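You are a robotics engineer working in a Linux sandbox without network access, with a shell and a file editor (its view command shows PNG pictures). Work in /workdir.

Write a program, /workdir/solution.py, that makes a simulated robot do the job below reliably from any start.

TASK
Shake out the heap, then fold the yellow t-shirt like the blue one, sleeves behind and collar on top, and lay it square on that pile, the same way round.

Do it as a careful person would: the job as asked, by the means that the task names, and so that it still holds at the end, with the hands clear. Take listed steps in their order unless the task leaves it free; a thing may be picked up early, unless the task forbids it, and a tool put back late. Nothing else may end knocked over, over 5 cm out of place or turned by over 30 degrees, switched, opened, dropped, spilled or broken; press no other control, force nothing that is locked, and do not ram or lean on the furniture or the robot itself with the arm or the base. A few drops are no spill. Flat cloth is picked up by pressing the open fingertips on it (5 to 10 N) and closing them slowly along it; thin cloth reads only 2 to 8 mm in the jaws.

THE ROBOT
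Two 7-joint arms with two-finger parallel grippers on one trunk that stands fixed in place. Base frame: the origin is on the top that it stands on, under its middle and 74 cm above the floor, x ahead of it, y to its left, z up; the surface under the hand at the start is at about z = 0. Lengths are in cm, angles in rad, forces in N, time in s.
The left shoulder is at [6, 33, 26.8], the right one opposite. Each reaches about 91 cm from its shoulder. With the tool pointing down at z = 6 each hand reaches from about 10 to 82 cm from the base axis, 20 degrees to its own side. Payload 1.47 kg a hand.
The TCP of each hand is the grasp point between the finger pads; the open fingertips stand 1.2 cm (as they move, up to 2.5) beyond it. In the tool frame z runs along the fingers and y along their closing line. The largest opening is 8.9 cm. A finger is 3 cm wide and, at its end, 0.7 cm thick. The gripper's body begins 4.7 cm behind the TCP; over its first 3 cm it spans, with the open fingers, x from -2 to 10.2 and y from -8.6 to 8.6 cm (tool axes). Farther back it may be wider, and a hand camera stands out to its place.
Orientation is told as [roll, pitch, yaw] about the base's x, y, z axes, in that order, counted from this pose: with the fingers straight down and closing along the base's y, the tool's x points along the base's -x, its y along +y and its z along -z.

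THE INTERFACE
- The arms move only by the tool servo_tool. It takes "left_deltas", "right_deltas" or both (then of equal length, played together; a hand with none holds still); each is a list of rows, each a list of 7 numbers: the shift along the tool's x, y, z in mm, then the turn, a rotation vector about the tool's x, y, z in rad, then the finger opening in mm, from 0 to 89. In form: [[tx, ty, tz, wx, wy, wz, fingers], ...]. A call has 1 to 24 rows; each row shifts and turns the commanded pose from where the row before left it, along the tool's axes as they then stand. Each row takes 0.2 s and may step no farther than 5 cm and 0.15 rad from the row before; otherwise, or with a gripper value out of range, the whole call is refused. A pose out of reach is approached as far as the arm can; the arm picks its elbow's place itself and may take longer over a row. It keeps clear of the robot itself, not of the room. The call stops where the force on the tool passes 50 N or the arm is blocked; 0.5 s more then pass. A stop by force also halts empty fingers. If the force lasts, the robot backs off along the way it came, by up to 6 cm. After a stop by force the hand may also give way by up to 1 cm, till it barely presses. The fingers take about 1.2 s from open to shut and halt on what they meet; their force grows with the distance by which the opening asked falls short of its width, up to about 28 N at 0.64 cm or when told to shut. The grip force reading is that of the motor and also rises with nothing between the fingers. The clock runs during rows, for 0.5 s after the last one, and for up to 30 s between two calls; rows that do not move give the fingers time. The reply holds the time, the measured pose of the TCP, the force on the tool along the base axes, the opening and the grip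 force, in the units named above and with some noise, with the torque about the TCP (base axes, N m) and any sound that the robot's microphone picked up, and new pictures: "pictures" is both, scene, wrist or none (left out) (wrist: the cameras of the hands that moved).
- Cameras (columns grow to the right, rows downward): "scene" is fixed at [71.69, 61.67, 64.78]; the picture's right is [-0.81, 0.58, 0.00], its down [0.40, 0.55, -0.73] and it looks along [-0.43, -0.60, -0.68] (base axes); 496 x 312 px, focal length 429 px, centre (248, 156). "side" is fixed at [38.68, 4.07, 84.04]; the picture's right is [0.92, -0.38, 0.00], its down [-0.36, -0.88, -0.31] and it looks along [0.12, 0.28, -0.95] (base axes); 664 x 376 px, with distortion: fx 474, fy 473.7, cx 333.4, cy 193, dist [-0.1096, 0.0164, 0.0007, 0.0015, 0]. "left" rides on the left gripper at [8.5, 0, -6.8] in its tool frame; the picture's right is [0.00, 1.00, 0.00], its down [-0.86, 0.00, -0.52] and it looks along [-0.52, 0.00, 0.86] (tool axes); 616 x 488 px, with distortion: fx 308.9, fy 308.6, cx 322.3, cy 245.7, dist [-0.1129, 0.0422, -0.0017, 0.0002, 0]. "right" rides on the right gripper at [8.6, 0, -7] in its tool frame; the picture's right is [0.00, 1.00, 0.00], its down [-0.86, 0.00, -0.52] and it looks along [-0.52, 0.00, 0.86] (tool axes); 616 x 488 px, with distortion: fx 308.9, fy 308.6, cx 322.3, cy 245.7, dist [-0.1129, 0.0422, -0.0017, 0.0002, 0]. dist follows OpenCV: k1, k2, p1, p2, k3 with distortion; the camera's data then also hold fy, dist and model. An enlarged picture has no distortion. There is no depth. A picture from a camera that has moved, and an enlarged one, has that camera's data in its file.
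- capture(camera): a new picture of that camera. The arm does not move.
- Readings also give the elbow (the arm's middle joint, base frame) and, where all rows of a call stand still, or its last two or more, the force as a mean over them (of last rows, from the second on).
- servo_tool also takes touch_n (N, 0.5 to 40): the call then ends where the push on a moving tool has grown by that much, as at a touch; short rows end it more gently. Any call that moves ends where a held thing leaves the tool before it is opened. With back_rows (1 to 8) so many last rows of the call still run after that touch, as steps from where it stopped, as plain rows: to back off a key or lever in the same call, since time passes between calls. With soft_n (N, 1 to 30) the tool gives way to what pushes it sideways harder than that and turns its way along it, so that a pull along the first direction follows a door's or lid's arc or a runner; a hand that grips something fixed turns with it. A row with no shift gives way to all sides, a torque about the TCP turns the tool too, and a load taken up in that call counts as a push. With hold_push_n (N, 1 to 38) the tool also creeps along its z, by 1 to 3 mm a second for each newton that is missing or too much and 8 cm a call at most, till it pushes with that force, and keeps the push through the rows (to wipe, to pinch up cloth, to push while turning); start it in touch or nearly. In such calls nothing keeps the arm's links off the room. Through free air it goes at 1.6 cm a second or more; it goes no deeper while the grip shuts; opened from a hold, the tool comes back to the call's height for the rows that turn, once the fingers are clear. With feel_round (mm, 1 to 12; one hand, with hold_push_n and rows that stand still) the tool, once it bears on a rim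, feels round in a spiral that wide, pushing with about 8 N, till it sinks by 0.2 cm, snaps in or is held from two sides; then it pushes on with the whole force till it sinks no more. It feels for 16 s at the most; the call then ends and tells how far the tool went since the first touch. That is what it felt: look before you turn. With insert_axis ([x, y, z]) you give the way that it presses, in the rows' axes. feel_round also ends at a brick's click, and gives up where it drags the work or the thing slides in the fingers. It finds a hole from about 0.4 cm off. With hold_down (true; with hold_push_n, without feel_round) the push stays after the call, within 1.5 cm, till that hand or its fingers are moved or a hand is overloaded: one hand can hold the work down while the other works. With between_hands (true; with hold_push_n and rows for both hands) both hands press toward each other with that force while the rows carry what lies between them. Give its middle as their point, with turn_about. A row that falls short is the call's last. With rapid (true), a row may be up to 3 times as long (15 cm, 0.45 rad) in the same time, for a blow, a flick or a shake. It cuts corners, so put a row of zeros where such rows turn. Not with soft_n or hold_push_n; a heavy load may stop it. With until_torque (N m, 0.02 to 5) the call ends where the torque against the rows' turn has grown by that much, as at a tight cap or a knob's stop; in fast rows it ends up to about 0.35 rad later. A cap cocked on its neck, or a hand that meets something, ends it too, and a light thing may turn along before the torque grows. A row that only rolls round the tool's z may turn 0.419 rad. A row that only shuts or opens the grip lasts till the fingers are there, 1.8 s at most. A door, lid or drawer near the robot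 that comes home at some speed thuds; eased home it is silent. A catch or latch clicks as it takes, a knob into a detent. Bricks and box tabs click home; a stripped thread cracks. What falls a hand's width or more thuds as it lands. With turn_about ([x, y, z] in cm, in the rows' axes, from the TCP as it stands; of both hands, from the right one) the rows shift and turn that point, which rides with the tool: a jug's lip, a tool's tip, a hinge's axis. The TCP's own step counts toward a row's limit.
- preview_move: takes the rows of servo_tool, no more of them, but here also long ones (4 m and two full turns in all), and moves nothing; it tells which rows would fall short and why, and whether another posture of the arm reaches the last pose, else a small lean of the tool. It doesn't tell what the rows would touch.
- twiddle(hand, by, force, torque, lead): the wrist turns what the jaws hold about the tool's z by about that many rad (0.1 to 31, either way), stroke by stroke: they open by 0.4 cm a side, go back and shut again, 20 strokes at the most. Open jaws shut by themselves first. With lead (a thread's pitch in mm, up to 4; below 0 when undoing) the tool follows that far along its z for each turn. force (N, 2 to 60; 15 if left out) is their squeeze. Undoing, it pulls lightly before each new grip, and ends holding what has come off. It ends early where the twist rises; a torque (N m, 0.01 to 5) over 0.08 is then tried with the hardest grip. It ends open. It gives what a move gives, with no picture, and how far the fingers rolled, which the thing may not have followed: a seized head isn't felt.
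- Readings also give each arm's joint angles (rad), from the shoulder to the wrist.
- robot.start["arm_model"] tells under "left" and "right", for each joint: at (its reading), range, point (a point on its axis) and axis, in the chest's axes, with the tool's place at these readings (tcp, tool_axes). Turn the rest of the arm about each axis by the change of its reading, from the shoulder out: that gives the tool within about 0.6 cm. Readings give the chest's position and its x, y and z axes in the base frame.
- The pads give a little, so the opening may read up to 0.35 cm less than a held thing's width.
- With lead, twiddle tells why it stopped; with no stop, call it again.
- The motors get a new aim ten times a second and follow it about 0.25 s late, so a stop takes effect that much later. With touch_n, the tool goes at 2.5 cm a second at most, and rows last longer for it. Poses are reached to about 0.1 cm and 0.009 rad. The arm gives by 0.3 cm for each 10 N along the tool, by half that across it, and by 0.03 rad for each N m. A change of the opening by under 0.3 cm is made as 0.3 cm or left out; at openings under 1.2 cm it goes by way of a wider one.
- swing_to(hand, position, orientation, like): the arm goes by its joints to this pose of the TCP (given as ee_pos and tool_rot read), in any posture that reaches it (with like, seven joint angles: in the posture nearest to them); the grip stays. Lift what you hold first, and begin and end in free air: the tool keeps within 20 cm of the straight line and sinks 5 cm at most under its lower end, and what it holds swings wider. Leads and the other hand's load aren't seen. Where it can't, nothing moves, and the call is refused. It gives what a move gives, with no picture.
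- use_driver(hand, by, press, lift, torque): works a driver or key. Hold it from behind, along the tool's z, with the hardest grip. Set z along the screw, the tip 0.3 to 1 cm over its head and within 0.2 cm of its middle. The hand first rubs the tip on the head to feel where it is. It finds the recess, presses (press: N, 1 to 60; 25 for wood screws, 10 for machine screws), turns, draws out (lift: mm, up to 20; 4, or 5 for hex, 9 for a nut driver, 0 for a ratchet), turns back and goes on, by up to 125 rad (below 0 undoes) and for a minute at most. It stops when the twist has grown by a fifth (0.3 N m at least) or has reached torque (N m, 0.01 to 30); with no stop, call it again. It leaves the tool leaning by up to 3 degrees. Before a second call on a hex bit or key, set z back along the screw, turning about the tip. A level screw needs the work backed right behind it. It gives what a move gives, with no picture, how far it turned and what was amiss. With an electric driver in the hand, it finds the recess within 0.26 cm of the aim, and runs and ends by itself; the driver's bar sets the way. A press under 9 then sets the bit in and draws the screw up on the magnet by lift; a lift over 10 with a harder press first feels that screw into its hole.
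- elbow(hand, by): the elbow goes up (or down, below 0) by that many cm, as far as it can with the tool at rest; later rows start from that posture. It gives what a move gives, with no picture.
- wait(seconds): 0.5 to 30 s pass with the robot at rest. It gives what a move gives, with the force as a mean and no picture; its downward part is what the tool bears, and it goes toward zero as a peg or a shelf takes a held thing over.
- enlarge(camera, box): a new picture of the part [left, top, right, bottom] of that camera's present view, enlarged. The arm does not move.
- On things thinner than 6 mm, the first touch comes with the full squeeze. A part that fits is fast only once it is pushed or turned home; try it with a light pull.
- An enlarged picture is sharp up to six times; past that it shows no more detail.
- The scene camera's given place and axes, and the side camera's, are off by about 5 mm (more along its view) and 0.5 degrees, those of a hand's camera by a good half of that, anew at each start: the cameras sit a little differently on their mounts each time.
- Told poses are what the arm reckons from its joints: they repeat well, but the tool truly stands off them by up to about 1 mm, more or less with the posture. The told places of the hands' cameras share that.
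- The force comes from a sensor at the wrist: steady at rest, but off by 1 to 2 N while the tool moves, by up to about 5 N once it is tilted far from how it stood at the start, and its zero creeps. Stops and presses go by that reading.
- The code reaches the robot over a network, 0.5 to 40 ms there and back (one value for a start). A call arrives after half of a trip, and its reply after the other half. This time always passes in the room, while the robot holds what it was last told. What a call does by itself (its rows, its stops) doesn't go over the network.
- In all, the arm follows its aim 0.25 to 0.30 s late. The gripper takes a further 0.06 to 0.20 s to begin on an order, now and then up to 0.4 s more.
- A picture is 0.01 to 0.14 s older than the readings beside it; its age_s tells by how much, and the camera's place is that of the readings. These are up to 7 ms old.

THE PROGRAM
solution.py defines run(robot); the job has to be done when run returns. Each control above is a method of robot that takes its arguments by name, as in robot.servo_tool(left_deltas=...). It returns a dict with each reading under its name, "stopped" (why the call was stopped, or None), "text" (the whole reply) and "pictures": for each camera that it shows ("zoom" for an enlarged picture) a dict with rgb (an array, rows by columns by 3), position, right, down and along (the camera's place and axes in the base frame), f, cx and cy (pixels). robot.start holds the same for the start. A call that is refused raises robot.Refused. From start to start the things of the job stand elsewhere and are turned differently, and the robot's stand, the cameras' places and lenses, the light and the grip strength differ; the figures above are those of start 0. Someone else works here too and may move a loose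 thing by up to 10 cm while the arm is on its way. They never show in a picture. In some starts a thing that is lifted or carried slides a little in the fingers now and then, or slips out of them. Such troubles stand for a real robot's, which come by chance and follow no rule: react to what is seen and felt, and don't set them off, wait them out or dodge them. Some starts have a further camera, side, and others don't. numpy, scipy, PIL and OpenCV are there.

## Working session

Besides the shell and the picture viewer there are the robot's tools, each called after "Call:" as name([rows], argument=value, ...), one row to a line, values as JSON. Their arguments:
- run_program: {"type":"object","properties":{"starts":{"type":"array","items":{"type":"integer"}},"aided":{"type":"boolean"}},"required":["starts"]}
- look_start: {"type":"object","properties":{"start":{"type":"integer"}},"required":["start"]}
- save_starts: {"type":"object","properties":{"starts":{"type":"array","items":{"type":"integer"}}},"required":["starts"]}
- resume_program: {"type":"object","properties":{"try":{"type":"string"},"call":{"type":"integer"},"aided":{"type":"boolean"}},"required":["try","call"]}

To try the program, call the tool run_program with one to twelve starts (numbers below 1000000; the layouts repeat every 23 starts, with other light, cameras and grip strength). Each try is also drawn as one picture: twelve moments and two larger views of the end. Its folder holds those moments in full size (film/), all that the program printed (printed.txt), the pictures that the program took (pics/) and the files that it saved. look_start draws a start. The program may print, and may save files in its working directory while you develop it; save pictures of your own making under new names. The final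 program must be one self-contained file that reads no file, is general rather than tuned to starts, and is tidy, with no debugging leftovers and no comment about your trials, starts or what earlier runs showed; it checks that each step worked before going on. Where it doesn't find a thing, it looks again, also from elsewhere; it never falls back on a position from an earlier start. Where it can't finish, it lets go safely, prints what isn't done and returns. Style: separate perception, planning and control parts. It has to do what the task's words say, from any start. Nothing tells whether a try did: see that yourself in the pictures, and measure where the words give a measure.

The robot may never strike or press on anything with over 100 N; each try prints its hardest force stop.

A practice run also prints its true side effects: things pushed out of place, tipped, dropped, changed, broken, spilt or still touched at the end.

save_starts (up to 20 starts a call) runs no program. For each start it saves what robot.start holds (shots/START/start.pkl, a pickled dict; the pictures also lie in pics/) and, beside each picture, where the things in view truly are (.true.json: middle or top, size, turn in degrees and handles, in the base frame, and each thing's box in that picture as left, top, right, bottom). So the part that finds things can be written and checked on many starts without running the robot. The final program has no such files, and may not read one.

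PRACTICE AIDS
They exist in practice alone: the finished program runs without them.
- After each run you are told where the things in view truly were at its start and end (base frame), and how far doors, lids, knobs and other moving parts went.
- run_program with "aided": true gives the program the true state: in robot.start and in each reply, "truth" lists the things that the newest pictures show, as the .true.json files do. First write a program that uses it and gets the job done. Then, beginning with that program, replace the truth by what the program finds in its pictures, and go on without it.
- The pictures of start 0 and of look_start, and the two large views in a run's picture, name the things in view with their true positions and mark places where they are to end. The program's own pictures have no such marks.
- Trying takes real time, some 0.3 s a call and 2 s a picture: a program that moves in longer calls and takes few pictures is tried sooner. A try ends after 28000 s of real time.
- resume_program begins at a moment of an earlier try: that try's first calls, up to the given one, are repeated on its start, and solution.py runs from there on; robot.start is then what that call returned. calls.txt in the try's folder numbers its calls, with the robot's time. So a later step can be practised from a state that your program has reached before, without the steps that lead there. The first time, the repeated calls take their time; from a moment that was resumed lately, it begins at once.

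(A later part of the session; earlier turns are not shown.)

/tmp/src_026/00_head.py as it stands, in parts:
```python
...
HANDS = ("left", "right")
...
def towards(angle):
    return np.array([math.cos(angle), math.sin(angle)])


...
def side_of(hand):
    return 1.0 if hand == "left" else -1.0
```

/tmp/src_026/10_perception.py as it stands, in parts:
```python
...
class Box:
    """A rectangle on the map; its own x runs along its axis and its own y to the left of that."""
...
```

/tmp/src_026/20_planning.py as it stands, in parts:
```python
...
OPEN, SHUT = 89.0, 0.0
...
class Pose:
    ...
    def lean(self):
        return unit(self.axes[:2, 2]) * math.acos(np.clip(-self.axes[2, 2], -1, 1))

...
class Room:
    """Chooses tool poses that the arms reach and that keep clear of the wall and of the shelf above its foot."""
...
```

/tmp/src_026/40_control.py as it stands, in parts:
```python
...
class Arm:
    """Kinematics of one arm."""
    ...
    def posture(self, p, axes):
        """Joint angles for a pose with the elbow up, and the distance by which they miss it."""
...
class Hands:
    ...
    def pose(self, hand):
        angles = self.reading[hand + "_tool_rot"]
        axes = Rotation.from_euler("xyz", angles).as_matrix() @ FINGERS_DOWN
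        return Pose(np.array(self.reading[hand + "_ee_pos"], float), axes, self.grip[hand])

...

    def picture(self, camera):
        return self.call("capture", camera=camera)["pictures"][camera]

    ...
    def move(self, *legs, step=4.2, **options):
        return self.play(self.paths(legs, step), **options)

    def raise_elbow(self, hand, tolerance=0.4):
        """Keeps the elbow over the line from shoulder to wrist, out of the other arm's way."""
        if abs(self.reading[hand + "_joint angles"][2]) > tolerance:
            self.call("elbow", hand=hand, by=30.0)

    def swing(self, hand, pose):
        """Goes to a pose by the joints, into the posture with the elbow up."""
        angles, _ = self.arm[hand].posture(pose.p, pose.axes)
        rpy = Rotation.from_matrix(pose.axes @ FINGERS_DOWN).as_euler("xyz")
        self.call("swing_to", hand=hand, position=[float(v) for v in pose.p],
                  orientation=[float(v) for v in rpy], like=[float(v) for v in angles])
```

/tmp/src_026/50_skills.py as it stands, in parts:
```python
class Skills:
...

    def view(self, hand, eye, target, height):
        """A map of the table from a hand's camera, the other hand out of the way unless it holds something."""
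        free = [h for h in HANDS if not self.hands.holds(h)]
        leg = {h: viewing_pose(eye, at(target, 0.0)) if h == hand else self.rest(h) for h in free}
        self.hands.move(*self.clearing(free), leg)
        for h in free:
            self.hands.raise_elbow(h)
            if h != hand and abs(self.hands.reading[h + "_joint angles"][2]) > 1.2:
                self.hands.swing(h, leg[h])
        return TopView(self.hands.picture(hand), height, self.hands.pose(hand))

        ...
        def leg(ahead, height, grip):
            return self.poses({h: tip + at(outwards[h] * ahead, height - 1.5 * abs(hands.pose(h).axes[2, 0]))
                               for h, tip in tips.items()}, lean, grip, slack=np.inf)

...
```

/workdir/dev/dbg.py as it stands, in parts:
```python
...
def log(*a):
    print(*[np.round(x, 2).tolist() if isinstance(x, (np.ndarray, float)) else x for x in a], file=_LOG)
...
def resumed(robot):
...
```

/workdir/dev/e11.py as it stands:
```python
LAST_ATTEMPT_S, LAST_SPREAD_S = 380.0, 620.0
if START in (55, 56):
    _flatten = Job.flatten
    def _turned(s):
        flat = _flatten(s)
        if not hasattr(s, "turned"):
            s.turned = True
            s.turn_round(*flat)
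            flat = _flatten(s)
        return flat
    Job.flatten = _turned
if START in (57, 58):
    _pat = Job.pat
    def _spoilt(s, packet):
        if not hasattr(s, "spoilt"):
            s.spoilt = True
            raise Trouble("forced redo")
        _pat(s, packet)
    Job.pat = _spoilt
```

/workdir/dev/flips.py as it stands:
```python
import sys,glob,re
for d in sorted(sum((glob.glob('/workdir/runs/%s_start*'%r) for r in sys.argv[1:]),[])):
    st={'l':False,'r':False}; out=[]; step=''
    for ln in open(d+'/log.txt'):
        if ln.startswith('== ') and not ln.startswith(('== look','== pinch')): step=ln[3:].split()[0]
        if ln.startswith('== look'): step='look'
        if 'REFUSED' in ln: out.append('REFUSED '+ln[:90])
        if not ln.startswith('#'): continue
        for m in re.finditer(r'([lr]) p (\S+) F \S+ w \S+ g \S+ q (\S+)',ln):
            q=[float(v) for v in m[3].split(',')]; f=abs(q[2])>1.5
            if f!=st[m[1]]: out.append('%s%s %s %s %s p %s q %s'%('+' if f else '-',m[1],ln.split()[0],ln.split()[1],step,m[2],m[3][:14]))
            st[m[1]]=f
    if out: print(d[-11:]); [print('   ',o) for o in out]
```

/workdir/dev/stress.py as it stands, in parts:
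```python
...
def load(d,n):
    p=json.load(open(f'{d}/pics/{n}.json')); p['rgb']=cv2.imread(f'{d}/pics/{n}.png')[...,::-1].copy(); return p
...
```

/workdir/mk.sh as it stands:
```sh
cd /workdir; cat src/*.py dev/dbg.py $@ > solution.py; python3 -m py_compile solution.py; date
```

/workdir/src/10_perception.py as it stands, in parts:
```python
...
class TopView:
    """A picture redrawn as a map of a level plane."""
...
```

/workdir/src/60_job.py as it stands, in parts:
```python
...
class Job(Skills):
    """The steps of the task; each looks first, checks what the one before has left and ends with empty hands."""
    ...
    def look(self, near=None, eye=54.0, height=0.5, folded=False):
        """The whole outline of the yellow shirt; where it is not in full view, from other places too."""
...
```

View /workdir/view/a.png

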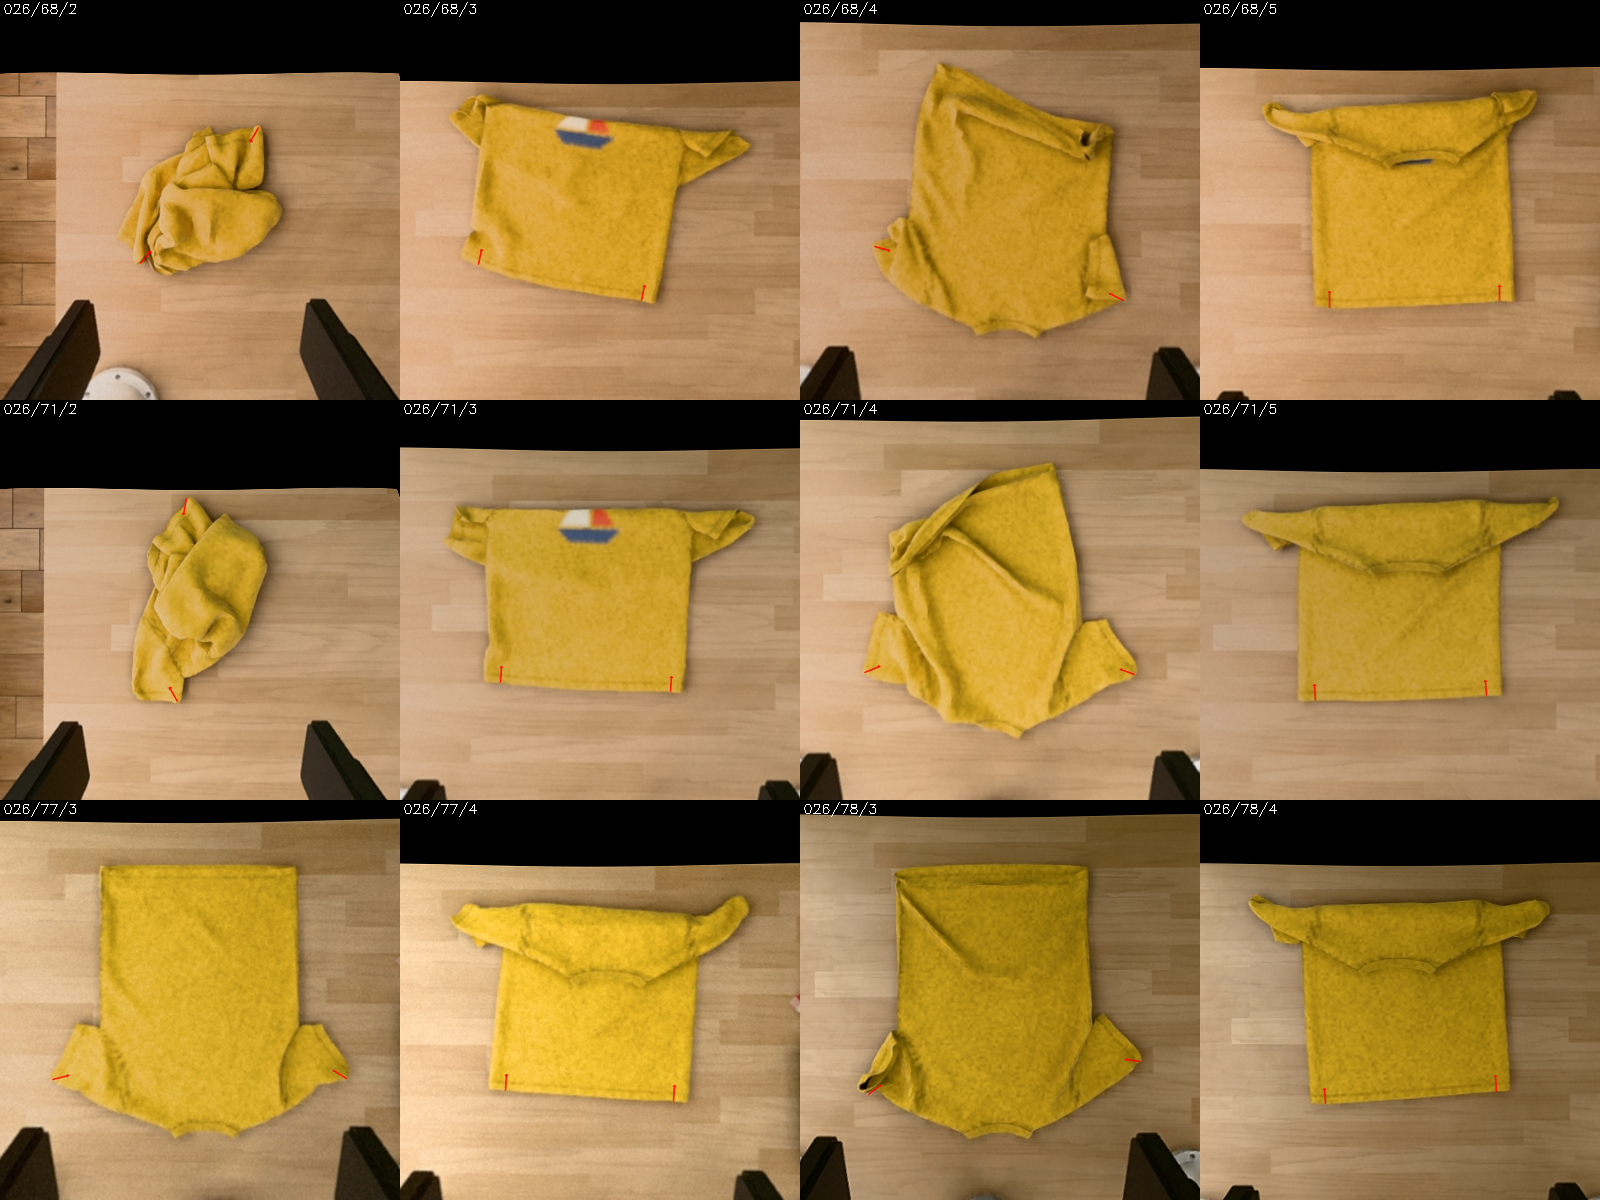

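```bash
cd /workdir && for s in 68 71 69; do echo S$s; awk '/== spread_by_hem/{c++} c==1' runs/026_start$s/log.txt | awk '/== look/{exit} {print}' | grep -v "out of reach" | sed -E 's/ q [^ ]+//g; s/ w=[0-9]+//' | cut -c1-200 | tail -10; done; ls runs/026_start68/film
```

```text
S68
== spread 40.03 29.3
#48 servo 13  t=106.3 l p 30.7,12.9,44.1 F 0.1,-0.1,-0.4 w 0.32 g 28 | r p 30.5,-13.3,44.0 F 0.0,0.2,-0.2 w 0.16 g 28 
#49 servo 4 {'touch_n': 2.5} t=107.7 l p 30.7,14.3,44.1 F 0.1,-1.7,-0.5 w 0.32 g 27 | r p 30.5,-14.8,44.0 F 0.1,2.1,-0.1 w 0.16 g 28 
#50 servo 10 {'rapid': True} t=110.3 l p 30.7,14.4,44.0 F -0.2,-1.6,-0.6 w 0.32 g 28 | r p 30.6,-14.8,44.0 F 0.2,2.0,0.7 w 0.16 g 28 
#51 servo 21  t=115.2 l p 56.4,14.2,3.2 F 0.2,-0.7,0.3 w 0.32 g 28 | r p 56.4,-14.2,3.1 F 0.3,0.9,0.9 w 0.16 g 28 
#52 servo 1  t=116.3 l p 56.4,14.3,3.2 F 0.4,-0.2,-0.1 w 1.51 g 0 | r p 56.4,-14.2,3.1 F -0.1,0.2,0.5 w 1.37 g 0 
#53 servo 7  t=118.3 l p 60.9,14.2,9.3 F 0.1,-0.1,-0.2 w 3.40 g 0 | r p 60.9,-14.1,9.3 F -0.3,0.5,0.0 w 3.37 g 0 
#54 servo 21  t=123.2 l p 34.2,0.0,44.9 F 0.6,-0.2,0.3 w 8.87 g 0 | r p 31.0,-38.0,28.1 F 0.0,0.2,0.2 w 8.87 g 0 
#55 elbow 0 {'hand': 'left', 'by': 30.0} t=124.1 l p 34.2,0.0,44.9 F 0.9,-0.2,0.1 w 8.87 g 0 
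#56 pic left
S71
== spread 40.36 29.84
#46 servo 12  t=109.1 l p 29.6,13.4,44.5 F 0.4,-0.2,0.1 w 0.23 g 21 | r p 29.7,-13.1,44.4 F 0.1,0.1,-0.5 w 0.21 g 20 
#47 servo 4 {'touch_n': 2.5} t=110.4 l p 29.7,15.0,44.4 F 0.3,-1.6,-0.3 w 0.23 g 22 | r p 29.7,-14.7,44.4 F 0.1,1.5,-0.7 w 0.21 g 21 
#48 servo 10 {'rapid': True} t=113.0 l p 29.7,15.1,44.5 F 0.2,-1.3,-0.6 w 0.23 g 21 | r p 29.8,-14.7,44.4 F 0.1,1.2,-0.4 w 0.21 g 20 
#49 servo 21  t=117.9 l p 55.8,14.5,3.1 F 0.2,-1.0,0.3 w 0.21 g 21 | r p 55.8,-14.7,3.1 F -0.1,0.9,0.9 w 0.21 g 21 
#50 servo 1  t=119.0 l p 55.8,14.5,3.1 F 0.5,-0.4,0.0 w 1.40 g 0 | r p 55.8,-14.7,3.1 F 0.0,0.2,-0.1 w 1.40 g 0 
#51 servo 7  t=120.9 l p 60.2,14.6,9.3 F 0.1,-0.2,-0.3 w 3.41 g 0 | r p 60.1,-14.7,9.5 F -0.3,-0.5,-0.5 w 3.41 g 0 
#52 servo 21  t=125.7 l p 33.6,0.1,45.0 F 0.4,-0.2,-0.2 w 8.89 g 0 | r p 31.0,-38.2,27.9 F -0.1,-0.1,-0.5 w 8.89 g 0 
#53 elbow 0 {'hand': 'right', 'by': 30.0} t=127.1 r p 31.0,-38.1,28.0 F -0.1,0.0,-0.1 w 8.89 g 0 
#54 pic left
S69
== spread 40.55 29.33
#34 servo 12  t=72.7 l p 30.5,12.9,44.5 F 0.2,0.1,-0.5 w 0.26 g 23 | r p 30.4,-13.0,44.6 F -0.1,-0.3,-0.2 w 0.26 g 22 
#35 servo 4 {'touch_n': 2.5} t=74.0 l p 30.5,14.6,44.6 F 0.0,-2.0,-0.3 w 0.26 g 23 | r p 30.5,-14.7,44.7 F 0.1,2.1,0.0 w 0.26 g 23 
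#36 servo 10 {'rapid': True} t=76.6 l p 30.6,14.6,44.6 F 0.0,-1.7,-0.3 w 0.26 g 22 | r p 30.5,-14.7,44.6 F -0.4,1.5,-0.1 w 0.26 g 23 
#37 servo 21  t=81.6 l p 56.6,14.4,3.3 F -0.2,-0.6,0.9 w 0.29 g 23 | r p 56.5,-14.3,3.2 F -0.4,0.7,0.7 w 0.26 g 23 
#38 servo 1  t=82.8 l p 56.6,14.5,3.3 F -0.2,0.2,0.0 w 1.44 g 0 | r p 56.5,-14.3,3.2 F -0.1,-0.1,0.4 w 1.44 g 0 
#39 servo 7  t=84.7 l p 60.9,14.4,9.6 F 0.0,0.5,-0.5 w 3.36 g 0 | r p 60.9,-14.3,9.6 F -0.2,0.0,0.2 w 3.36 g 0 
#40 servo 21  t=89.7 l p 34.0,-0.1,44.8 F 0.6,0.8,-0.3 w 8.90 g 0 | r p 31.0,-38.0,28.1 F -0.2,-0.2,-0.1 w 8.90 g 0 
#41 elbow 0 {'hand': 'right', 'by': 30.0} t=91.2 r p 31.0,-38.0,28.1 F 0.0,-0.4,0.2 w 8.90 g 0 
#42 pic left
00_0s.png
01_19s.png
02_48s.png
03_70s.png
04_89s.png
05_115s.png
06_139s.png
07_176s.png
08_208s.png
09_249s.png
10_313s.png
11_361s.png
```

```bash
cd /workdir && cat > dev/hemw.py <<'E'
import sys,glob,re
rows=[]
for d in sorted(sum((glob.glob('/workdir/runs/%s_start*'%r) for r in sys.argv[1:]),[])):
    T=open(d+'/log.txt').read()
    for part in T.split('== spread_by_hem')[1:]:
        seg,_,rest=part.partition('== look')
        m=[l for l in seg.splitlines() if 'rapid' in l]
        k=re.search(r' l (\S+) m (\S+)',rest.split('\n')[0])
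        if not m or not k: continue
        w=re.findall(r' w (\S+) g (\S+)',m[-1])
        rows.append((min(float(x[0]) for x in w),d[-11:],rest.split()[0],w,k[1],k[2]))
for r in sorted(rows): 
    if r[0]<0.25 or float(r[4])<39.5: print(*r[1:], '<<<' if float(r[4])<39.5 else '')
print(len(rows))
E
python3 dev/hemw.py 021 022 024 025 026
```

```text
025_start56 7 [('0.16', '28'), ('0.24', '28')] 42.73 0.63 
026_start68 4 [('0.32', '28'), ('0.16', '28')] 36.42 2.47 <<<
024_start44 5 [('0.17', '28'), ('0.17', '28')] 42.34 0.22 
025_start56 5 [('0.20', '28'), ('0.20', '28')] 40.9 1.05 
025_start57 11 [('0.24', '28'), ('0.20', '27')] 40.09 9.37 
025_start65 3 [('0.24', '28'), ('0.20', '28')] 43.6 0.36 
026_start68 6 [('0.23', '27'), ('0.20', '27')] 41.77 1.44 
026_start70 3 [('0.29', '27'), ('0.20', '28')] 42.62 0.38 
024_start49 5 [('0.23', '28'), ('0.21', '28')] 43.73 0.67 
025_start55 3 [('0.23', '27'), ('0.21', '28')] 39.63 2.99 
026_start71 4 [('0.23', '21'), ('0.21', '20')] 36.35 4.08 <<<
026_start71 6 [('0.21', '21'), ('0.21', '21')] 43.82 1.64 
026_start74 3 [('0.21', '28'), ('0.21', '28')] 43.57 0.21 
026_start78 5 [('0.21', '28'), ('0.29', '28')] 43.35 0.45 
024_start48 17 [('0.29', '28'), ('0.22', '28')] 43.15 0.62 
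024_start52 4 [('0.22', '28'), ('0.22', '28')] 42.99 0.26 
026_start73 3 [('0.22', '27'), ('0.30', '28')] 42.64 0.29 
024_start37 3 [('0.23', '28'), ('0.26', '28')] 42.62 0.25 
024_start39 3 [('0.23', '28'), ('0.27', '28')] 43.17 0.25 
024_start44 12 [('0.27', '28'), ('0.23', '28')] 43.56 0.52 
024_start44 3 [('0.23', '28'), ('0.23', '28')] 43.41 0.44 
024_start50 3 [('0.23', '24'), ('0.27', '24')] 43.15 0.48 
025_start55 5 [('0.23', '28'), ('0.27', '28')] 42.44 2.68 
025_start55 7 [('0.23', '28'), ('0.23', '28')] 42.34 3.89 
025_start55 8 [('0.27', '28'), ('0.23', '28')] 43.62 0.6 
025_start55 9 [('0.23', '27'), ('0.23', '28')] 42.81 0.95 
025_start58 12 [('0.39', '7'), ('0.23', '27')] 38.25 6.27 <<<
025_start58 17 [('0.23', '27'), ('0.29', '27')] 43.03 0.32 
025_start58 3 [('0.23', '26'), ('0.23', '27')] 42.79 0.2 
025_start59 10 [('0.23', '28'), ('0.29', '28')] 43.64 0.42 
025_start59 3 [('0.23', '28'), ('0.23', '28')] 42.79 0.25 
026_start78 3 [('0.23', '28'), ('0.29', '28')] 43.39 0.54 
024_start38 4 [('0.24', '28'), ('0.27', '28')] 42.81 0.18 
024_start47 3 [('0.24', '28'), ('0.24', '28')] 43.48 0.34 
025_start56 3 [('0.24', '28'), ('0.24', '28')] 43.42 0.39 
025_start57 14 [('0.24', '28'), ('0.24', '28')] 42.78 0.22 
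025_start57 16 [('0.24', '28'), ('0.24', '28')] 42.59 0.48 
025_start62 3 [('0.27', '23'), ('0.24', '22')] 42.6 0.34 
025_start65 11 [('0.24', '28'), ('0.32', '3')] 42.92 0.31 
026_start67 3 [('0.32', '3'), ('0.24', '28')] 43.02 0.43 
026_start76 3 [('0.24', '28'), ('0.29', '28')] 43.48 0.4 
026_start77 5 [('0.24', '28'), ('0.36', '4')] 43.34 0.44 
025_start58 14 [('0.29', '27'), ('0.29', '27')] 25.38 8.96 <<<
61
```

```bash
cd /workdir && grep -c swing runs/02[2-6]_start*/log.txt | awk -F: '$2>3' | head; grep -h -B2 swing runs/024_start44/log.txt runs/025_start65/log.txt | grep "^#" | sed -E 's/F [^ ]+ //g; s/ g [0-9]+//g' | cut -c1-170 | tail -14; grep -h REFUSED runs/02[0-6]*/log.txt | cut -c1-200 | sort | uniq -c
```

```text
runs/024_start48/log.txt:4
runs/025_start57/log.txt:4
runs/025_start58/log.txt:4
runs/025_start65/log.txt:4
#1 servo 7  t=2.8 w=3 l p 36.0,43.7,30.0 w 8.88 q -0.8,-0.6,0.3,2.3,0.2,1.4,2.6 | r p 36.0,-22.0,30.0 w 8.88 q 0.4,-0.5,-0.0,2.3,-0.0,1.4,-2.8 
#2 swing 0 {'hand': 'right'} t=6.8 w=7 r p 31.6,-31.8,34.1 w 8.88 q 0.1,-1.2,0.1,2.7,-0.2,1.2,0.2 
#3 swing 0 {'hand': 'left'} t=9.8 w=10 l p 40.2,22.0,31.2 w 8.88 q 0.3,-0.9,0.1,2.8,-0.3,0.6,0.6 
#212 servo 11  t=530.2 w=2959 l p 51.4,16.5,15.1 w 8.88 q -0.0,0.1,0.4,2.1,-0.1,0.9,-1.1 
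#213 swing 0 {'hand': 'right'} t=533.0 w=2964 r p 52.4,-14.1,15.1 w 8.88 q 0.4,0.2,-0.0,2.0,0.0,0.9,1.8 
#1 servo 7  t=2.0 w=2 l p 36.0,42.0,30.0 w 8.88 q -0.5,-0.6,0.2,2.4,0.1,1.4,2.7 | r p 35.9,-22.0,30.0 w 8.88 q 0.4,-0.6,-0.0,2.3,-0.0,1.3,-2.8 
#2 swing 0 {'hand': 'right'} t=6.0 w=7 r p 31.6,-31.8,34.1 w 8.88 q 0.1,-1.2,0.1,2.7,-0.2,1.2,0.2 
#3 swing 0 {'hand': 'left'} t=9.1 w=11 l p 40.3,22.0,31.1 w 8.88 q 0.3,-0.9,0.1,2.8,-0.3,0.6,0.6 
#86 servo 13  t=197.3 w=1476 l p 53.9,14.7,15.2 w 8.88 q -0.1,0.2,0.5,2.0,-0.1,0.9,-1.2 
#87 swing 0 {'hand': 'right'} t=200.6 w=1482 r p 53.2,-16.0,15.1 w 8.84 q 0.3,0.2,0.0,2.0,-0.0,0.9,2.0 
#218 servo 12  t=508.6 w=3763 l p 51.2,16.4,15.2 w 8.88 q 0.1,0.1,0.2,2.1,-0.0,0.9,-1.2 
#219 swing 0 {'hand': 'right'} t=511.9 w=3766 r p 52.2,-14.4,15.1 w 8.88 q 0.4,0.2,0.0,2.0,-0.0,0.9,1.9 
```

```bash
cd /workdir && python3 - <<'E'
p='src/50_skills.py'; s=open(p).read()
old=s[s.index("        for h in free:\n            self.hands.raise_elbow(h)"):s.index("        return TopView(self.hands.picture(hand)")]
new='''        for h in free:
            self.hands.raise_elbow(h)
            if self.hands.shoulder_roll(h) > 1.2:
                self.unwind(h, leg[h])
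'''
s=s.replace(old,new)
s=s.replace('''    def view(self, hand, eye, target, height):''','''    def unwind(self, hand, goal):
        """Turns a shoulder back that has rolled over, at a place where that hardly moves the hand."""
        place = self.room.pose(hand, (46, side_of(hand) * 28, 23), 0.0, grip=OPEN)
        self.hands.move({hand: place})
        with suppress(Trouble):
            self.hands.swing(hand, place)
        self.hands.move({hand: goal})
        self.hands.raise_elbow(hand)

    def view(self, hand, eye, target, height):''')
open(p,'w').write(s)
p='src/40_control.py'; s=open(p).read()
s=s.replace('''    def picture(self, camera):''','''    def shoulder_roll(self, hand):
        return abs(self.reading[hand + "_joint angles"][2])

    def picture(self, camera):''')
s=s.replace('if abs(self.reading[hand + "_joint angles"][2]) > tolerance:','if self.shoulder_roll(hand) > tolerance:')
open(p,'w').write(s)
E
python3 - <<'E'
import sys; sys.path.insert(0,'/workdir/dev')
from lib import *
s=pickle.load(open('/workdir/shots/3/start.pkl','rb'))
for h in HANDS:
    A=Arm(s['arm_model'][h],np.array([0,0,26.8])); R=Room({h:A.shoulder},71.3)
    for x in (42,44,46,48):
        P=R.pose(h,(x,side_of(h)*28,23),0.0,grip=OPEN); print(h,x,A.posture(P.p,P.axes)[0].round(2),P.lean.round(2))
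E
grep -n "pic left" runs/026_start72/log.txt | head -8; grep -n "capture" runs/026_start72/calls.txt | head -12 | cut -c1-100
```

```text
left 42 [ 0.14 -0.37 -0.    2.37 -0.    1.14  0.14] [0. 0.]
left 44 [ 0.13 -0.3  -0.    2.31 -0.    1.13  0.13] [0. 0.]
left 46 [ 0.12 -0.23 -0.    2.24 -0.    1.13  0.12] [0. 0.]
left 48 [ 0.12 -0.16 -0.    2.18 -0.    1.13  0.12] [0. 0.]
right 42 [ 0.14 -0.37  0.    2.37  0.    1.14  0.14] [0. 0.]
right 44 [ 0.13 -0.3   0.    2.31  0.    1.13  0.13] [0. 0.]
right 46 [ 0.12 -0.23  0.    2.24  0.    1.13  0.12] [0. 0.]
right 48 [ 0.12 -0.16  0.    2.18  0.    1.13  0.12] [0. 0.]
4:#4 pic left
18:#14 pic left
37:#28 pic left
60:#43 pic left
84:#59 pic left
110:#75 pic left
148:#102 pic left
174:#119 pic left
4:4 9.3 s capture
6:6 12.1 s capture
9:9 15.5 s capture
12:12 18.6 s capture
14:14 20.7 s capture
28:28 59.1 s capture
43:43 96.0 s capture
59:59 134.2 s capture
75:75 169.2 s capture
88:88 205.4 s capture
102:102 238.0 s capture
119:119 276.4 s capture
```

```bash
cd /workdir && sed -i 's/(46, side_of(hand) \* 28, 23)/(48, side_of(hand) * 28, 23)/' src/50_skills.py && cat > dev/e13.py <<'E'
def run(robot):
    resumed(robot)
    job = Job(robot); job.room.wall = 71.3; job.centre = np.array([36.8, 0.0])
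    job.pile = Box(np.array([28.4, -48.9]), towards(0), 20.8, 17.3); job.pile_top = 4.2
    job.look()
    print(open("log.txt").read())
E
sh mk.sh dev/dbg2.py dev/e13.py
```

```text
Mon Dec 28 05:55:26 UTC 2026
```

Call:
resume_program(try="026_start72", call=59)

```text
start 72: the program ran to its end; ended at 145 s after 7 calls; force stops 0; side effects: none; picture: runs/030_start72/film.png
truly, at the start (base frame, cm): yellow t-shirt middle [59.3, 19.9, 3.2], its own corners (two of the hem, then the upper outer ends) [[51.7, 22.3, 0.1], [58.8, 20.5, 0.1], [60.5, 9.0, 0.1], [56.8, 29.1, 0.1]], the middle of its top edge [66.4, 14.9, 0.5], 21% lying open
truly, at the end (base frame, cm): yellow t-shirt middle [48.3, -2.0, 0.5], its own corners (two of the hem, then the upper outer ends) [[28.6, 13.5, 0.2], [30.4, -16.5, 0.9], [54.8, -25.4, 1.5], [55.0, 22.6, 0.7]], the middle of its top edge [47.1, -2.3, 0.6], 66% lying open; folded blue t-shirt middle [28.4, -48.9, 3.1], turned -89.0 degrees; folded green t-shirt middle [28.7, -48.8, 1.0], turned -90.0 degrees; checked napkin middle [54.8, -50.4, 2.2], its own corners [[63.6, -44.7, 0.1], [57.5, -55.5, 0.1], [56.9, -58.0, 0.1], [44.1, -38.5, 0.1]], 26% lying open
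#1 servo 1  t=135.0 w=463 l p 33.6,-0.0,44.9 F 0.0,-0.2,-0.1 w 8.90 g 0 q 2.9,0.5,-2.3,1.7,0.2,1.5,0.6 | r p 31.1,-38.0,28.2 F 0.0,0.4,0.0 w 8.90 g 0 q 0.2,-0.8,-0.3,2.5,-0.2,1.4,0.0 
#2 elbow 0 {'hand': 'left', 'by': 30.0} t=136.0 w=464 l p 33.6,0.0,44.9 F -0.1,0.0,-0.3 w 8.90 g 0 q 3.0,0.4,-2.3,1.7,0.1,1.5,0.7 
     ! left hand out of reach, approached as far as the arm can: row 1
#3 servo 9  t=138.5 w=467 l p 47.8,28.1,24.1 F -0.2,0.0,0.1 w 8.90 g 0 q 2.4,0.2,-2.3,2.2,0.2,1.1,-0.0 
#4 swing 0 {'hand': 'left'} t=142.0 w=471 l p 48.0,28.0,24.2 F -0.2,-0.4,0.0 w 8.90 g 0 q 0.1,-0.2,0.0,2.2,0.0,1.1,0.1 
#5 servo 9  t=144.4 w=474 l p 33.6,0.0,44.9 F 0.2,-0.3,-0.1 w 8.90 g 0 q 0.3,-0.3,0.6,1.7,-0.1,1.5,0.9 
#6 elbow 0 {'hand': 'left', 'by': 30.0} t=145.3 w=475 l p 33.6,-0.1,44.9 F 0.1,0.0,-0.2 w 8.90 g 0 q 0.3,-0.3,0.6,1.7,-0.1,1.5,0.9 
     ! left hand out of reach, approached as far as the arm can: row 1
#7 pic left
== look 1 top None area 1010.8 print 0.0 w 30.92 l 29.59 m 0.78 rise [1.0, 0.02] hem [29.21, -1.8]
```

```bash
cd /workdir && sed -e 's/(55, 56)/(79, 80)/; s/(57, 58)/(81,)/; s/380.0, 620.0/420.0, 700.0/' dev/e11.py > dev/e14.py && rm -rf /tmp/src_031; cp -r src /tmp/src_031; sh mk.sh dev/dbg2.py dev/e14.py && python3 dev/mock.py 8 | tail -2 && SEQ=heap,T,up,turned,flat,flat,side1,strip,packet,done python3 dev/mock.py 8 | tail -2
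```

```text
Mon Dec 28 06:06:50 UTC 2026
The yellow shirt lies folded on the pile.
done calls 104 t 200
The yellow shirt lies folded on the pile.
done calls 126 t 254
```

Call:
run_program(starts=[1019,1054,1038,1046,1028,1055,1011,1041,72,79,80,81])

```text
start 1019: the program ran to its end; ended at 272 s after 119 calls; force stops 0; side effects: none; picture: runs/031_start1019/film.png
truly, at the start (base frame, cm): yellow t-shirt middle [57.9, 17.6, 3.2], its own corners (two of the hem, then the upper outer ends) [[50.2, 19.5, 0.1], [57.4, 18.1, 0.1], [59.9, 6.7, 0.1], [54.9, 26.6, 0.1]], the middle of its top edge [65.3, 13.0, 0.5], 21% lying open
truly, at the end (base frame, cm): yellow t-shirt middle [27.3, -49.5, 5.4], its own corners (two of the hem, then the upper outer ends) [[38.8, -50.1, 5.7], [38.3, -51.6, 5.4], [27.8, -43.9, 5.4], [21.7, -51.0, 5.2]], the middle of its top edge [37.3, -48.6, 6.1], 24% lying open; folded blue t-shirt middle [28.7, -49.9, 3.1], turned -90.0 degrees; folded green t-shirt middle [29.0, -49.9, 1.0], turned -90.0 degrees; checked napkin middle [54.8, -50.4, 2.2], its own corners [[63.7, -44.6, 0.1], [57.5, -55.5, 0.1], [56.9, -58.0, 0.1], [44.1, -38.5, 0.1]], 26% lying open
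The yellow shirt lies folded on the pile.

start 1054: the program ran to its end; ended at 264 s after 113 calls; force stops 0; side effects: none; picture: runs/031_start1054/film.png
truly, at the start (base frame, cm): yellow t-shirt middle [55.7, 32.2, 3.2], its own corners (two of the hem, then the upper outer ends) [[47.8, 32.6, 0.1], [55.1, 32.6, 0.1], [59.5, 21.8, 0.1], [51.1, 40.4, 0.1]], the middle of its top edge [63.8, 29.0, 0.5], 21% lying open
truly, at the end (base frame, cm): yellow t-shirt middle [29.5, -44.3, 5.3], its own corners (two of the hem, then the upper outer ends) [[40.8, -44.8, 5.3], [38.5, -47.5, 5.1], [28.6, -40.8, 5.7], [28.3, -46.4, 4.9]], the middle of its top edge [40.4, -44.9, 5.5], 26% lying open; folded blue t-shirt middle [31.6, -43.8, 3.1], turned -102.0 degrees; folded green t-shirt middle [31.7, -44.4, 1.0], turned -102.0 degrees; checked napkin middle [59.8, -45.4, 2.2], its own corners [[68.7, -39.6, 0.1], [62.5, -50.5, 0.1], [61.9, -53.0, 0.1], [49.1, -33.5, 0.1]], 26% lying open
The yellow shirt lies folded on the pile.

start 1038: the program ran to its end; ended at 280 s after 124 calls; force stops 0; side effects: none; picture: runs/031_start1038/film.png
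truly, at the start (base frame, cm): yellow t-shirt middle [59.3, 20.0, 3.2], its own corners (two of the hem, then the upper outer ends) [[51.7, 22.3, 0.1], [58.8, 20.5, 0.1], [60.5, 9.0, 0.1], [56.8, 29.1, 0.1]], the middle of its top edge [66.4, 14.9, 0.5], 21% lying open
truly, at the end (base frame, cm): yellow t-shirt middle [27.9, -48.0, 5.3], its own corners (two of the hem, then the upper outer ends) [[38.5, -47.8, 4.9], [36.6, -49.4, 5.2], [28.2, -43.9, 5.5], [29.9, -48.8, 4.7]], the middle of its top edge [38.3, -47.9, 5.2], 25% lying open; folded blue t-shirt middle [28.4, -48.8, 3.1], turned -89.0 degrees; folded green t-shirt middle [28.7, -48.8, 1.0], turned -90.0 degrees; checked napkin middle [54.8, -50.4, 2.2], its own corners [[63.7, -44.6, 0.1], [57.5, -55.5, 0.1], [56.9, -58.0, 0.1], [44.1, -38.5, 0.1]], 26% lying open
The yellow shirt lies folded on the pile.

start 1046: the program ran to its end; ended at 259 s after 120 calls; force stops 0; side effects: none; picture: runs/031_start1046/film.png
truly, at the start (base frame, cm): yellow t-shirt middle [49.8, 25.9, 3.2], its own corners (two of the hem, then the upper outer ends) [[42.0, 27.3, 0.1], [49.3, 26.4, 0.1], [52.3, 15.1, 0.1], [46.3, 34.7, 0.1]], the middle of its top edge [57.4, 21.7, 0.5], 20% lying open
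truly, at the end (base frame, cm): yellow t-shirt middle [25.4, -48.7, 5.5], its own corners (two of the hem, then the upper outer ends) [[35.8, -49.1, 5.2], [34.6, -52.0, 5.0], [28.3, -44.7, 6.3], [20.9, -49.1, 4.6]], the middle of its top edge [36.0, -48.2, 5.3], 24% lying open; folded blue t-shirt middle [25.9, -48.8, 3.1], turned -98.0 degrees; folded green t-shirt middle [26.1, -49.5, 1.0], turned -99.0 degrees; checked napkin middle [54.8, -50.4, 2.2], its own corners [[63.6, -44.7, 0.1], [57.5, -55.5, 0.1], [56.9, -58.0, 0.1], [44.1, -38.5, 0.1]], 26% lying open
The yellow shirt lies folded on the pile.

start 1028: the program ran to its end; ended at 256 s after 113 calls; force stops 0; side effects: none; picture: runs/031_start1028/film.png
truly, at the start (base frame, cm): yellow t-shirt middle [55.8, 25.2, 3.2], its own corners (two of the hem, then the upper outer ends) [[47.9, 24.7, 0.1], [55.1, 25.6, 0.1], [60.9, 15.4, 0.1], [50.2, 32.8, 0.1]], the middle of its top edge [64.2, 23.1, 0.5], 20% lying open
truly, at the end (base frame, cm): yellow t-shirt middle [30.7, -44.9, 5.4], its own corners (two of the hem, then the upper outer ends) [[40.9, -43.3, 4.6], [40.2, -46.1, 5.1], [29.6, -40.8, 5.6], [30.1, -45.7, 5.3]], the middle of its top edge [40.9, -42.8, 5.8], 25% lying open; folded blue t-shirt middle [31.3, -44.8, 3.1], turned -86.0 degrees; folded green t-shirt middle [31.8, -44.4, 1.0], turned -87.0 degrees; checked napkin middle [59.8, -45.4, 2.2], its own corners [[68.6, -39.7, 0.1], [62.5, -50.5, 0.1], [61.9, -53.0, 0.1], [49.1, -33.5, 0.1]], 26% lying open
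The yellow shirt lies folded on the pile.

start 1055: the program ran to its end; ended at 251 s after 117 calls; force stops 0; side effects: none; picture: runs/031_start1055/film.png
truly, at the start (base frame, cm): yellow t-shirt middle [54.1, 29.6, 3.2], its own corners (two of the hem, then the upper outer ends) [[46.2, 30.5, 0.1], [53.5, 30.1, 0.1], [57.3, 19.1, 0.1], [49.9, 38.1, 0.1]], the middle of its top edge [62.0, 26.0, 0.5], 21% lying open
truly, at the end (base frame, cm): yellow t-shirt middle [30.9, -45.1, 5.5], its own corners (two of the hem, then the upper outer ends) [[42.6, -42.7, 4.7], [39.5, -46.4, 5.8], [31.6, -41.0, 6.8], [23.9, -45.8, 5.4]], the middle of its top edge [40.3, -43.1, 6.5], 25% lying open; folded blue t-shirt middle [32.5, -45.0, 3.1], turned -89.0 degrees; folded green t-shirt middle [32.9, -44.9, 1.0], turned -90.0 degrees; checked napkin middle [59.8, -45.4, 2.2], its own corners [[68.6, -39.7, 0.1], [62.5, -50.5, 0.1], [61.9, -53.0, 0.1], [49.1, -33.5, 0.1]], 26% lying open
The yellow shirt lies folded on the pile.

start 1011: the program ran to its end; ended at 256 s after 117 calls; force stops 0; side effects: none; picture: runs/031_start1011/film.png
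truly, at the start (base frame, cm): yellow t-shirt middle [66.1, 27.8, 3.2], its own corners (two of the hem, then the upper outer ends) [[58.2, 28.4, 0.1], [65.5, 28.2, 0.1], [69.7, 17.3, 0.1], [61.7, 36.1, 0.1]], the middle of its top edge [74.1, 24.4, 0.5], 21% lying open
truly, at the end (base frame, cm): yellow t-shirt middle [32.6, -43.8, 5.4], its own corners (two of the hem, then the upper outer ends) [[43.2, -44.5, 4.6], [42.4, -47.7, 5.3], [33.3, -39.0, 6.1], [32.4, -40.2, 5.1]], the middle of its top edge [43.3, -45.0, 5.4], 24% lying open; folded blue t-shirt middle [33.1, -44.6, 3.1], turned -96.0 degrees; folded green t-shirt middle [33.3, -45.0, 1.0], turned -96.0 degrees; checked napkin middle [59.8, -45.4, 2.2], its own corners [[68.7, -39.6, 0.1], [62.5, -50.5, 0.1], [61.9, -53.0, 0.1], [49.1, -33.5, 0.1]], 26% lying open
The yellow shirt lies folded on the pile.

start 1041: the program ran to its end; ended at 343 s after 155 calls; force stops 0; side effects: none; picture: runs/031_start1041/film.png
truly, at the start (base frame, cm): yellow t-shirt middle [61.7, 38.1, 3.2], its own corners (two of the hem, then the upper outer ends) [[53.9, 37.4, 0.1], [61.1, 38.4, 0.1], [67.1, 28.4, 0.1], [56.0, 45.6, 0.1]], the middle of its top edge [70.2, 36.2, 0.5], 20% lying open
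truly, at the end (base frame, cm): yellow t-shirt middle [24.6, -39.5, 5.5], its own corners (two of the hem, then the upper outer ends) [[36.4, -39.0, 4.9], [35.7, -41.5, 5.3], [25.4, -37.0, 6.1], [23.6, -36.7, 5.3]], the middle of its top edge [33.9, -39.8, 5.6], 25% lying open; folded blue t-shirt middle [26.3, -39.6, 3.1], turned -93.0 degrees; folded green t-shirt middle [26.5, -39.9, 1.0], turned -94.0 degrees; checked napkin middle [54.8, -40.4, 2.2], its own corners [[63.6, -34.7, 0.1], [57.5, -45.5, 0.1], [56.9, -48.0, 0.1], [44.1, -28.5, 0.1]], 26% lying open
The yellow shirt lies folded on the pile.

start 72: the program ran to its end; ended at 273 s after 121 calls; force stops 0; side effects: none; picture: runs/031_start72/film.png
truly, at the start (base frame, cm): yellow t-shirt middle [59.3, 19.9, 3.2], its own corners (two of the hem, then the upper outer ends) [[51.7, 22.3, 0.1], [58.8, 20.5, 0.1], [60.5, 9.0, 0.1], [56.8, 29.1, 0.1]], the middle of its top edge [66.4, 14.9, 0.5], 21% lying open
truly, at the end (base frame, cm): yellow t-shirt middle [28.0, -48.0, 5.3], its own corners (two of the hem, then the upper outer ends) [[37.6, -46.9, 5.1], [37.1, -51.1, 5.2], [28.5, -43.5, 6.2], [31.8, -53.6, 5.1]], the middle of its top edge [38.8, -48.9, 4.3], 25% lying open; folded blue t-shirt middle [28.4, -48.9, 3.1], turned -89.0 degrees; folded green t-shirt middle [28.7, -48.8, 1.0], turned -90.0 degrees; checked napkin middle [54.8, -50.4, 2.2], its own corners [[63.6, -44.7, 0.1], [57.5, -55.5, 0.1], [56.9, -58.0, 0.1], [44.1, -38.5, 0.1]], 26% lying open
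The yellow shirt lies folded on the pile.

start 79: the program ran to its end; ended at 400 s after 170 calls; force stops 0; side effects: none; picture: runs/031_start79/film.png
truly, at the start (base frame, cm): yellow t-shirt middle [59.6, 22.4, 3.2], its own corners (two of the hem, then the upper outer ends) [[51.7, 22.2, 0.1], [59.0, 22.8, 0.1], [64.3, 12.4, 0.1], [54.4, 30.3, 0.1]], the middle of its top edge [67.9, 19.9, 0.5], 20% lying open
truly, at the end (base frame, cm): yellow t-shirt middle [26.7, -47.5, 5.4], its own corners (two of the hem, then the upper outer ends) [[37.7, -46.2, 5.0], [36.7, -49.5, 4.8], [27.2, -48.1, 5.1], [28.2, -53.2, 5.1]], the middle of its top edge [36.9, -47.4, 5.1], 24% lying open; folded blue t-shirt middle [27.4, -48.8, 3.1], turned -89.0 degrees; folded green t-shirt middle [27.9, -48.7, 1.0], turned -89.0 degrees; checked napkin middle [54.8, -50.4, 2.2], its own corners [[63.6, -44.7, 0.1], [57.5, -55.5, 0.1], [56.9, -58.0, 0.1], [44.1, -38.5, 0.1]], 26% lying open
The yellow shirt lies folded on the pile.

start 80: the program ran to its end; ended at 560 s after 238 calls; force stops 0; side effects: none; picture: runs/031_start80/film.png
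truly, at the start (base frame, cm): yellow t-shirt middle [49.8, 25.9, 3.2], its own corners (two of the hem, then the upper outer ends) [[42.0, 27.3, 0.1], [49.3, 26.4, 0.1], [52.3, 15.1, 0.1], [46.3, 34.7, 0.1]], the middle of its top edge [57.4, 21.7, 0.5], 20% lying open
truly, at the end (base frame, cm): yellow t-shirt middle [24.4, -49.4, 5.4], its own corners (two of the hem, then the upper outer ends) [[32.4, -49.6, 4.8], [31.8, -52.2, 4.8], [25.1, -45.5, 6.6], [21.3, -46.0, 5.0]], the middle of its top edge [36.5, -49.7, 4.3], 26% lying open; folded blue t-shirt middle [25.9, -48.8, 3.1], turned -98.0 degrees; folded green t-shirt middle [26.1, -49.5, 1.0], turned -99.0 degrees; checked napkin middle [54.8, -50.4, 2.2], its own corners [[63.6, -44.7, 0.1], [57.5, -55.5, 0.1], [56.9, -58.0, 0.1], [44.1, -38.5, 0.1]], 26% lying open
The yellow shirt lies folded on the pile.

start 81: the program ran to its end; ended at 898 s after 392 calls; force stops 0; side effects: none; picture: runs/031_start81/film.png
truly, at the start (base frame, cm): yellow t-shirt middle [63.8, 24.7, 3.2], its own corners (two of the hem, then the upper outer ends) [[55.9, 23.9, 0.1], [63.1, 25.0, 0.1], [69.1, 15.1, 0.1], [57.9, 32.2, 0.1]], the middle of its top edge [72.2, 22.8, 0.5], 21% lying open
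truly, at the end (base frame, cm): yellow t-shirt middle [31.9, -45.1, 5.4], its own corners (two of the hem, then the upper outer ends) [[43.2, -43.5, 5.2], [42.1, -45.7, 5.0], [31.9, -39.6, 6.1], [27.5, -44.5, 5.0]], the middle of its top edge [41.4, -43.0, 5.4], 26% lying open; folded blue t-shirt middle [32.1, -45.0, 3.1], turned -88.0 degrees; folded green t-shirt middle [32.6, -44.8, 1.0], turned -88.0 degrees; checked napkin middle [59.8, -45.4, 2.2], its own corners [[68.6, -39.7, 0.1], [62.5, -50.5, 0.1], [61.9, -53.0, 0.1], [49.1, -33.5, 0.1]], 26% lying open
A step failed: forced redo.
The yellow shirt lies folded on the pile.
```

```bash
cd /workdir && python3 dev/brief.py 031 | grep -v "^    v[0-9]* $\|^   $" | cut -c1-260; python3 dev/flips.py 031 | cut -c1-120
```

```text
72: v1 tips v2 hem v3 sleeves side 1 v4 side -1 v5 in_half v6 lay v7 
    check table [48.63, -0.41] 0.04 20.3 16.36 [0.37, 0.33, 0.29, 0.31, 0.5] top None
    check pile [0.49, 0.65] -0.12 20.97 16.74 [0.22, 0.56, 0.46, 0.06, 0.52, 0.88] top None
    pat v9 
    check pile [0.71, 0.73] -0.1 21.53 16.87 [0.21, 0.33, 0.48, 0.0, 0.53, 0.82] top None
79: v1 tips v2 hem v3 turn_round v4 hem v5 turn_round v6 hem v7 sleeves side 1 v8 side -1 v9 in_half v10 lay v11 
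    check table [47.02, -1.3] 0.0 20.04 15.8 [0.54, 0.38, 0.19, 0.0, 0.53] top None
    check pile [0.42, 0.97] -0.09 20.06 16.41 [0.3, 0.16, 0.33, 0.19, 0.52, 0.91] top None
    pat v13 
    check pile [0.37, 1.15] -0.07 20.25 16.47 [0.28, 0.35, 0.42, 0.13, 0.53, 0.91] top None
80: v1 tips v2 hem v3 turn_round v4 hem v5 turn_round v6 hem v7 tips v8 hem v9 tips v10 hem v11 sleeves side 1 v12 side -1 v13 in_half v14 lay v15 
    check table [51.05, -0.07] -0.03 20.68 17.06 [0.13, 0.35, 0.43, 0.0, 0.46] top None
    check pile [-0.06, -0.96] 0.03 20.75 17.39 [0.1, 0.35, 0.61, 0.31, 0.5, 0.49] top None
    pat STOP#231 v17 
    check pile [0.07, -1.07] 0.03 21.45 17.53 [0.18, 0.23, 0.61, 0.44, 0.51, 0.58] top None
81: v1 tips v2 hem v3 sleeves side 1 v4 side -1 v5 in_half v6 lay v7 
    check table [48.85, -0.49] 0.01 20.67 16.06 [0.31, 0.23, 0.2, 0.06, 0.46] top None
    check pile [1.51, 0.39] -0.02 19.37 15.99 [0.39, 0.31, 0.34, 0.0, 0.62, 0.87] top None
    !forced redo let_go v9 fetch tail v10 apex tail v11 apex tips v12 hem v13 turn_round v14 hem v15 tips v16 apex tail v17 apex tail v18 apex tips v19 hem v20 sleeves side 1 v21 side -1 v22 in_half v23 lay v24 
    check table [48.59, 0.0] 0.02 20.53 16.69 [0.07, 0.36, 0.28, 0.06, 0.46] top None
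    check pile [1.0, -0.16] 0.02 19.82 16.87 [0.22, 0.24, 0.33, 0.13, 0.52, 0.57] top None
    pat v26 
    check pile [0.99, -0.12] 0.02 19.84 17.08 [0.22, 0.27, 0.4, 0.19, 0.6, 0.58] top None
1011: v1 tips v2 hem v3 sleeves side 1 v4 side -1 v5 in_half v6 lay v7 
    check table [49.7, -1.0] 0.0 20.2 16.4 [0.28, 0.2, 0.28, 0.06, 0.48] top None
    check pile [0.72, 0.42] -0.05 20.58 16.59 [0.21, 0.62, 0.42, 0.06, 0.48, 0.51] top None
    pat v9 
    check pile [0.65, 0.47] -0.03 20.6 16.48 [0.25, 0.61, 0.39, 0.0, 0.5, 0.44] top None
1019: v1 tips v2 hem v3 sleeves side 1 v4 side -1 v5 in_half v6 lay v7 
    check table [47.86, -0.17] 0.02 20.42 16.11 [0.34, 0.33, 0.37, 0.06, 0.57] top None
    check pile [0.15, 0.28] -0.06 20.0 16.0 [0.39, 0.39, 0.42, 0.38, 0.62, 0.57] top None
    pat v9 
    check pile [0.3, 0.32] -0.08 20.51 16.07 [0.36, 0.84, 0.47, 0.5, 0.62, 0.64] top None
1028: v1 tips v2 hem v3 sleeves side 1 v4 side -1 v5 in_half v6 lay v7 
    check table [49.58, -1.44] 0.05 20.11 16.63 [0.21, 0.37, 0.29, 0.25, 0.5] top None
    check pile [0.56, -0.27] -0.01 20.3 16.99 [0.13, 0.82, 0.49, 0.38, 0.53, 0.32] top None
    pat v9 
    check pile [0.45, -0.26] -0.02 20.22 16.88 [0.16, 0.67, 0.34, 0.44, 0.53, 0.34] top None
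1038: v1 tips v2 hem v3 sleeves side 1 v4 side -1 v5 in_half v6 lay v7 
    check table [47.3, 1.24] -0.11 20.15 16.74 [0.27, 0.38, 0.33, 0.19, 0.49] top None
    check pile [0.49, 0.81] -0.02 20.31 17.13 [0.21, 0.49, 0.52, 0.19, 0.5, 0.41] top None
    pat v9 
    check pile [0.29, 0.78] -0.01 20.34 17.2 [0.19, 0.66, 0.44, 0.13, 0.52, 0.35] top None
1041: v1 tips draw_in v2 tips v3 hem v4 tips v5 hem v6 sleeves side 1 v7 side -1 v8 in_half v9 lay v10 
    check table [45.67, 2.72] 0.02 20.54 17.11 [0.31, 0.16, 0.24, 0.06, 0.8] top None
    check pile [0.54, -0.27] -0.03 20.03 17.91 [0.51, 0.67, 0.53, 0.19, 1.1, 0.58] top None
    pat v12 
    check pile [0.29, -0.14] -0.01 20.42 17.84 [0.36, 0.53, 0.5, 0.06, 0.9, 0.33] top None
1046: v1 tips v2 hem v3 sleeves side 1 v4 side -1 v5 in_half v6 lay v7 
    check table [47.34, -2.15] 0.13 20.03 16.45 [0.32, 0.32, 0.29, 0.44, 0.55] top None
    check pile [0.73, -0.02] 0.01 19.43 16.61 [0.56, 0.26, 0.44, 0.56, 0.57, 0.6] top None
    pat v9 
    check pile [0.57, -0.06] 0.04 19.66 16.77 [0.47, 0.4, 0.55, 0.56, 0.56, 0.58] top None
1054: v1 tips v2 hem v3 sleeves side 1 v4 side -1 v5 in_half v6 lay v7 
    check table [48.24, 0.32] 0.07 20.05 16.56 [0.27, 0.36, 0.28, 0.06, 0.59] top None
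    check pile [-0.74, -0.83] 0.09 20.4 17.05 [0.13, 0.32, 0.29, 0.06, 0.61, 0.73] top None
    pat v9 
    check pile [-0.67, -0.83] 0.08 20.61 17.34 [0.05, 0.27, 0.31, 0.25, 0.61, 0.67] top None
1055: v1 tips v2 hem v3 sleeves side 1 v4 side -1 v5 in_half v6 lay v7 
    check table [49.45, -0.61] 0.1 20.83 17.42 [0.12, 0.27, 0.33, 0.06, 0.58] top None
    check pile [0.19, -0.29] 0.03 20.51 17.04 [0.12, 0.27, 0.41, 0.25, 0.65, 0.24] top None
    pat v9 
    check pile [0.28, -0.2] 0.03 20.89 17.05 [0.03, 0.23, 0.49, 0.31, 0.67, 0.23] top None
```

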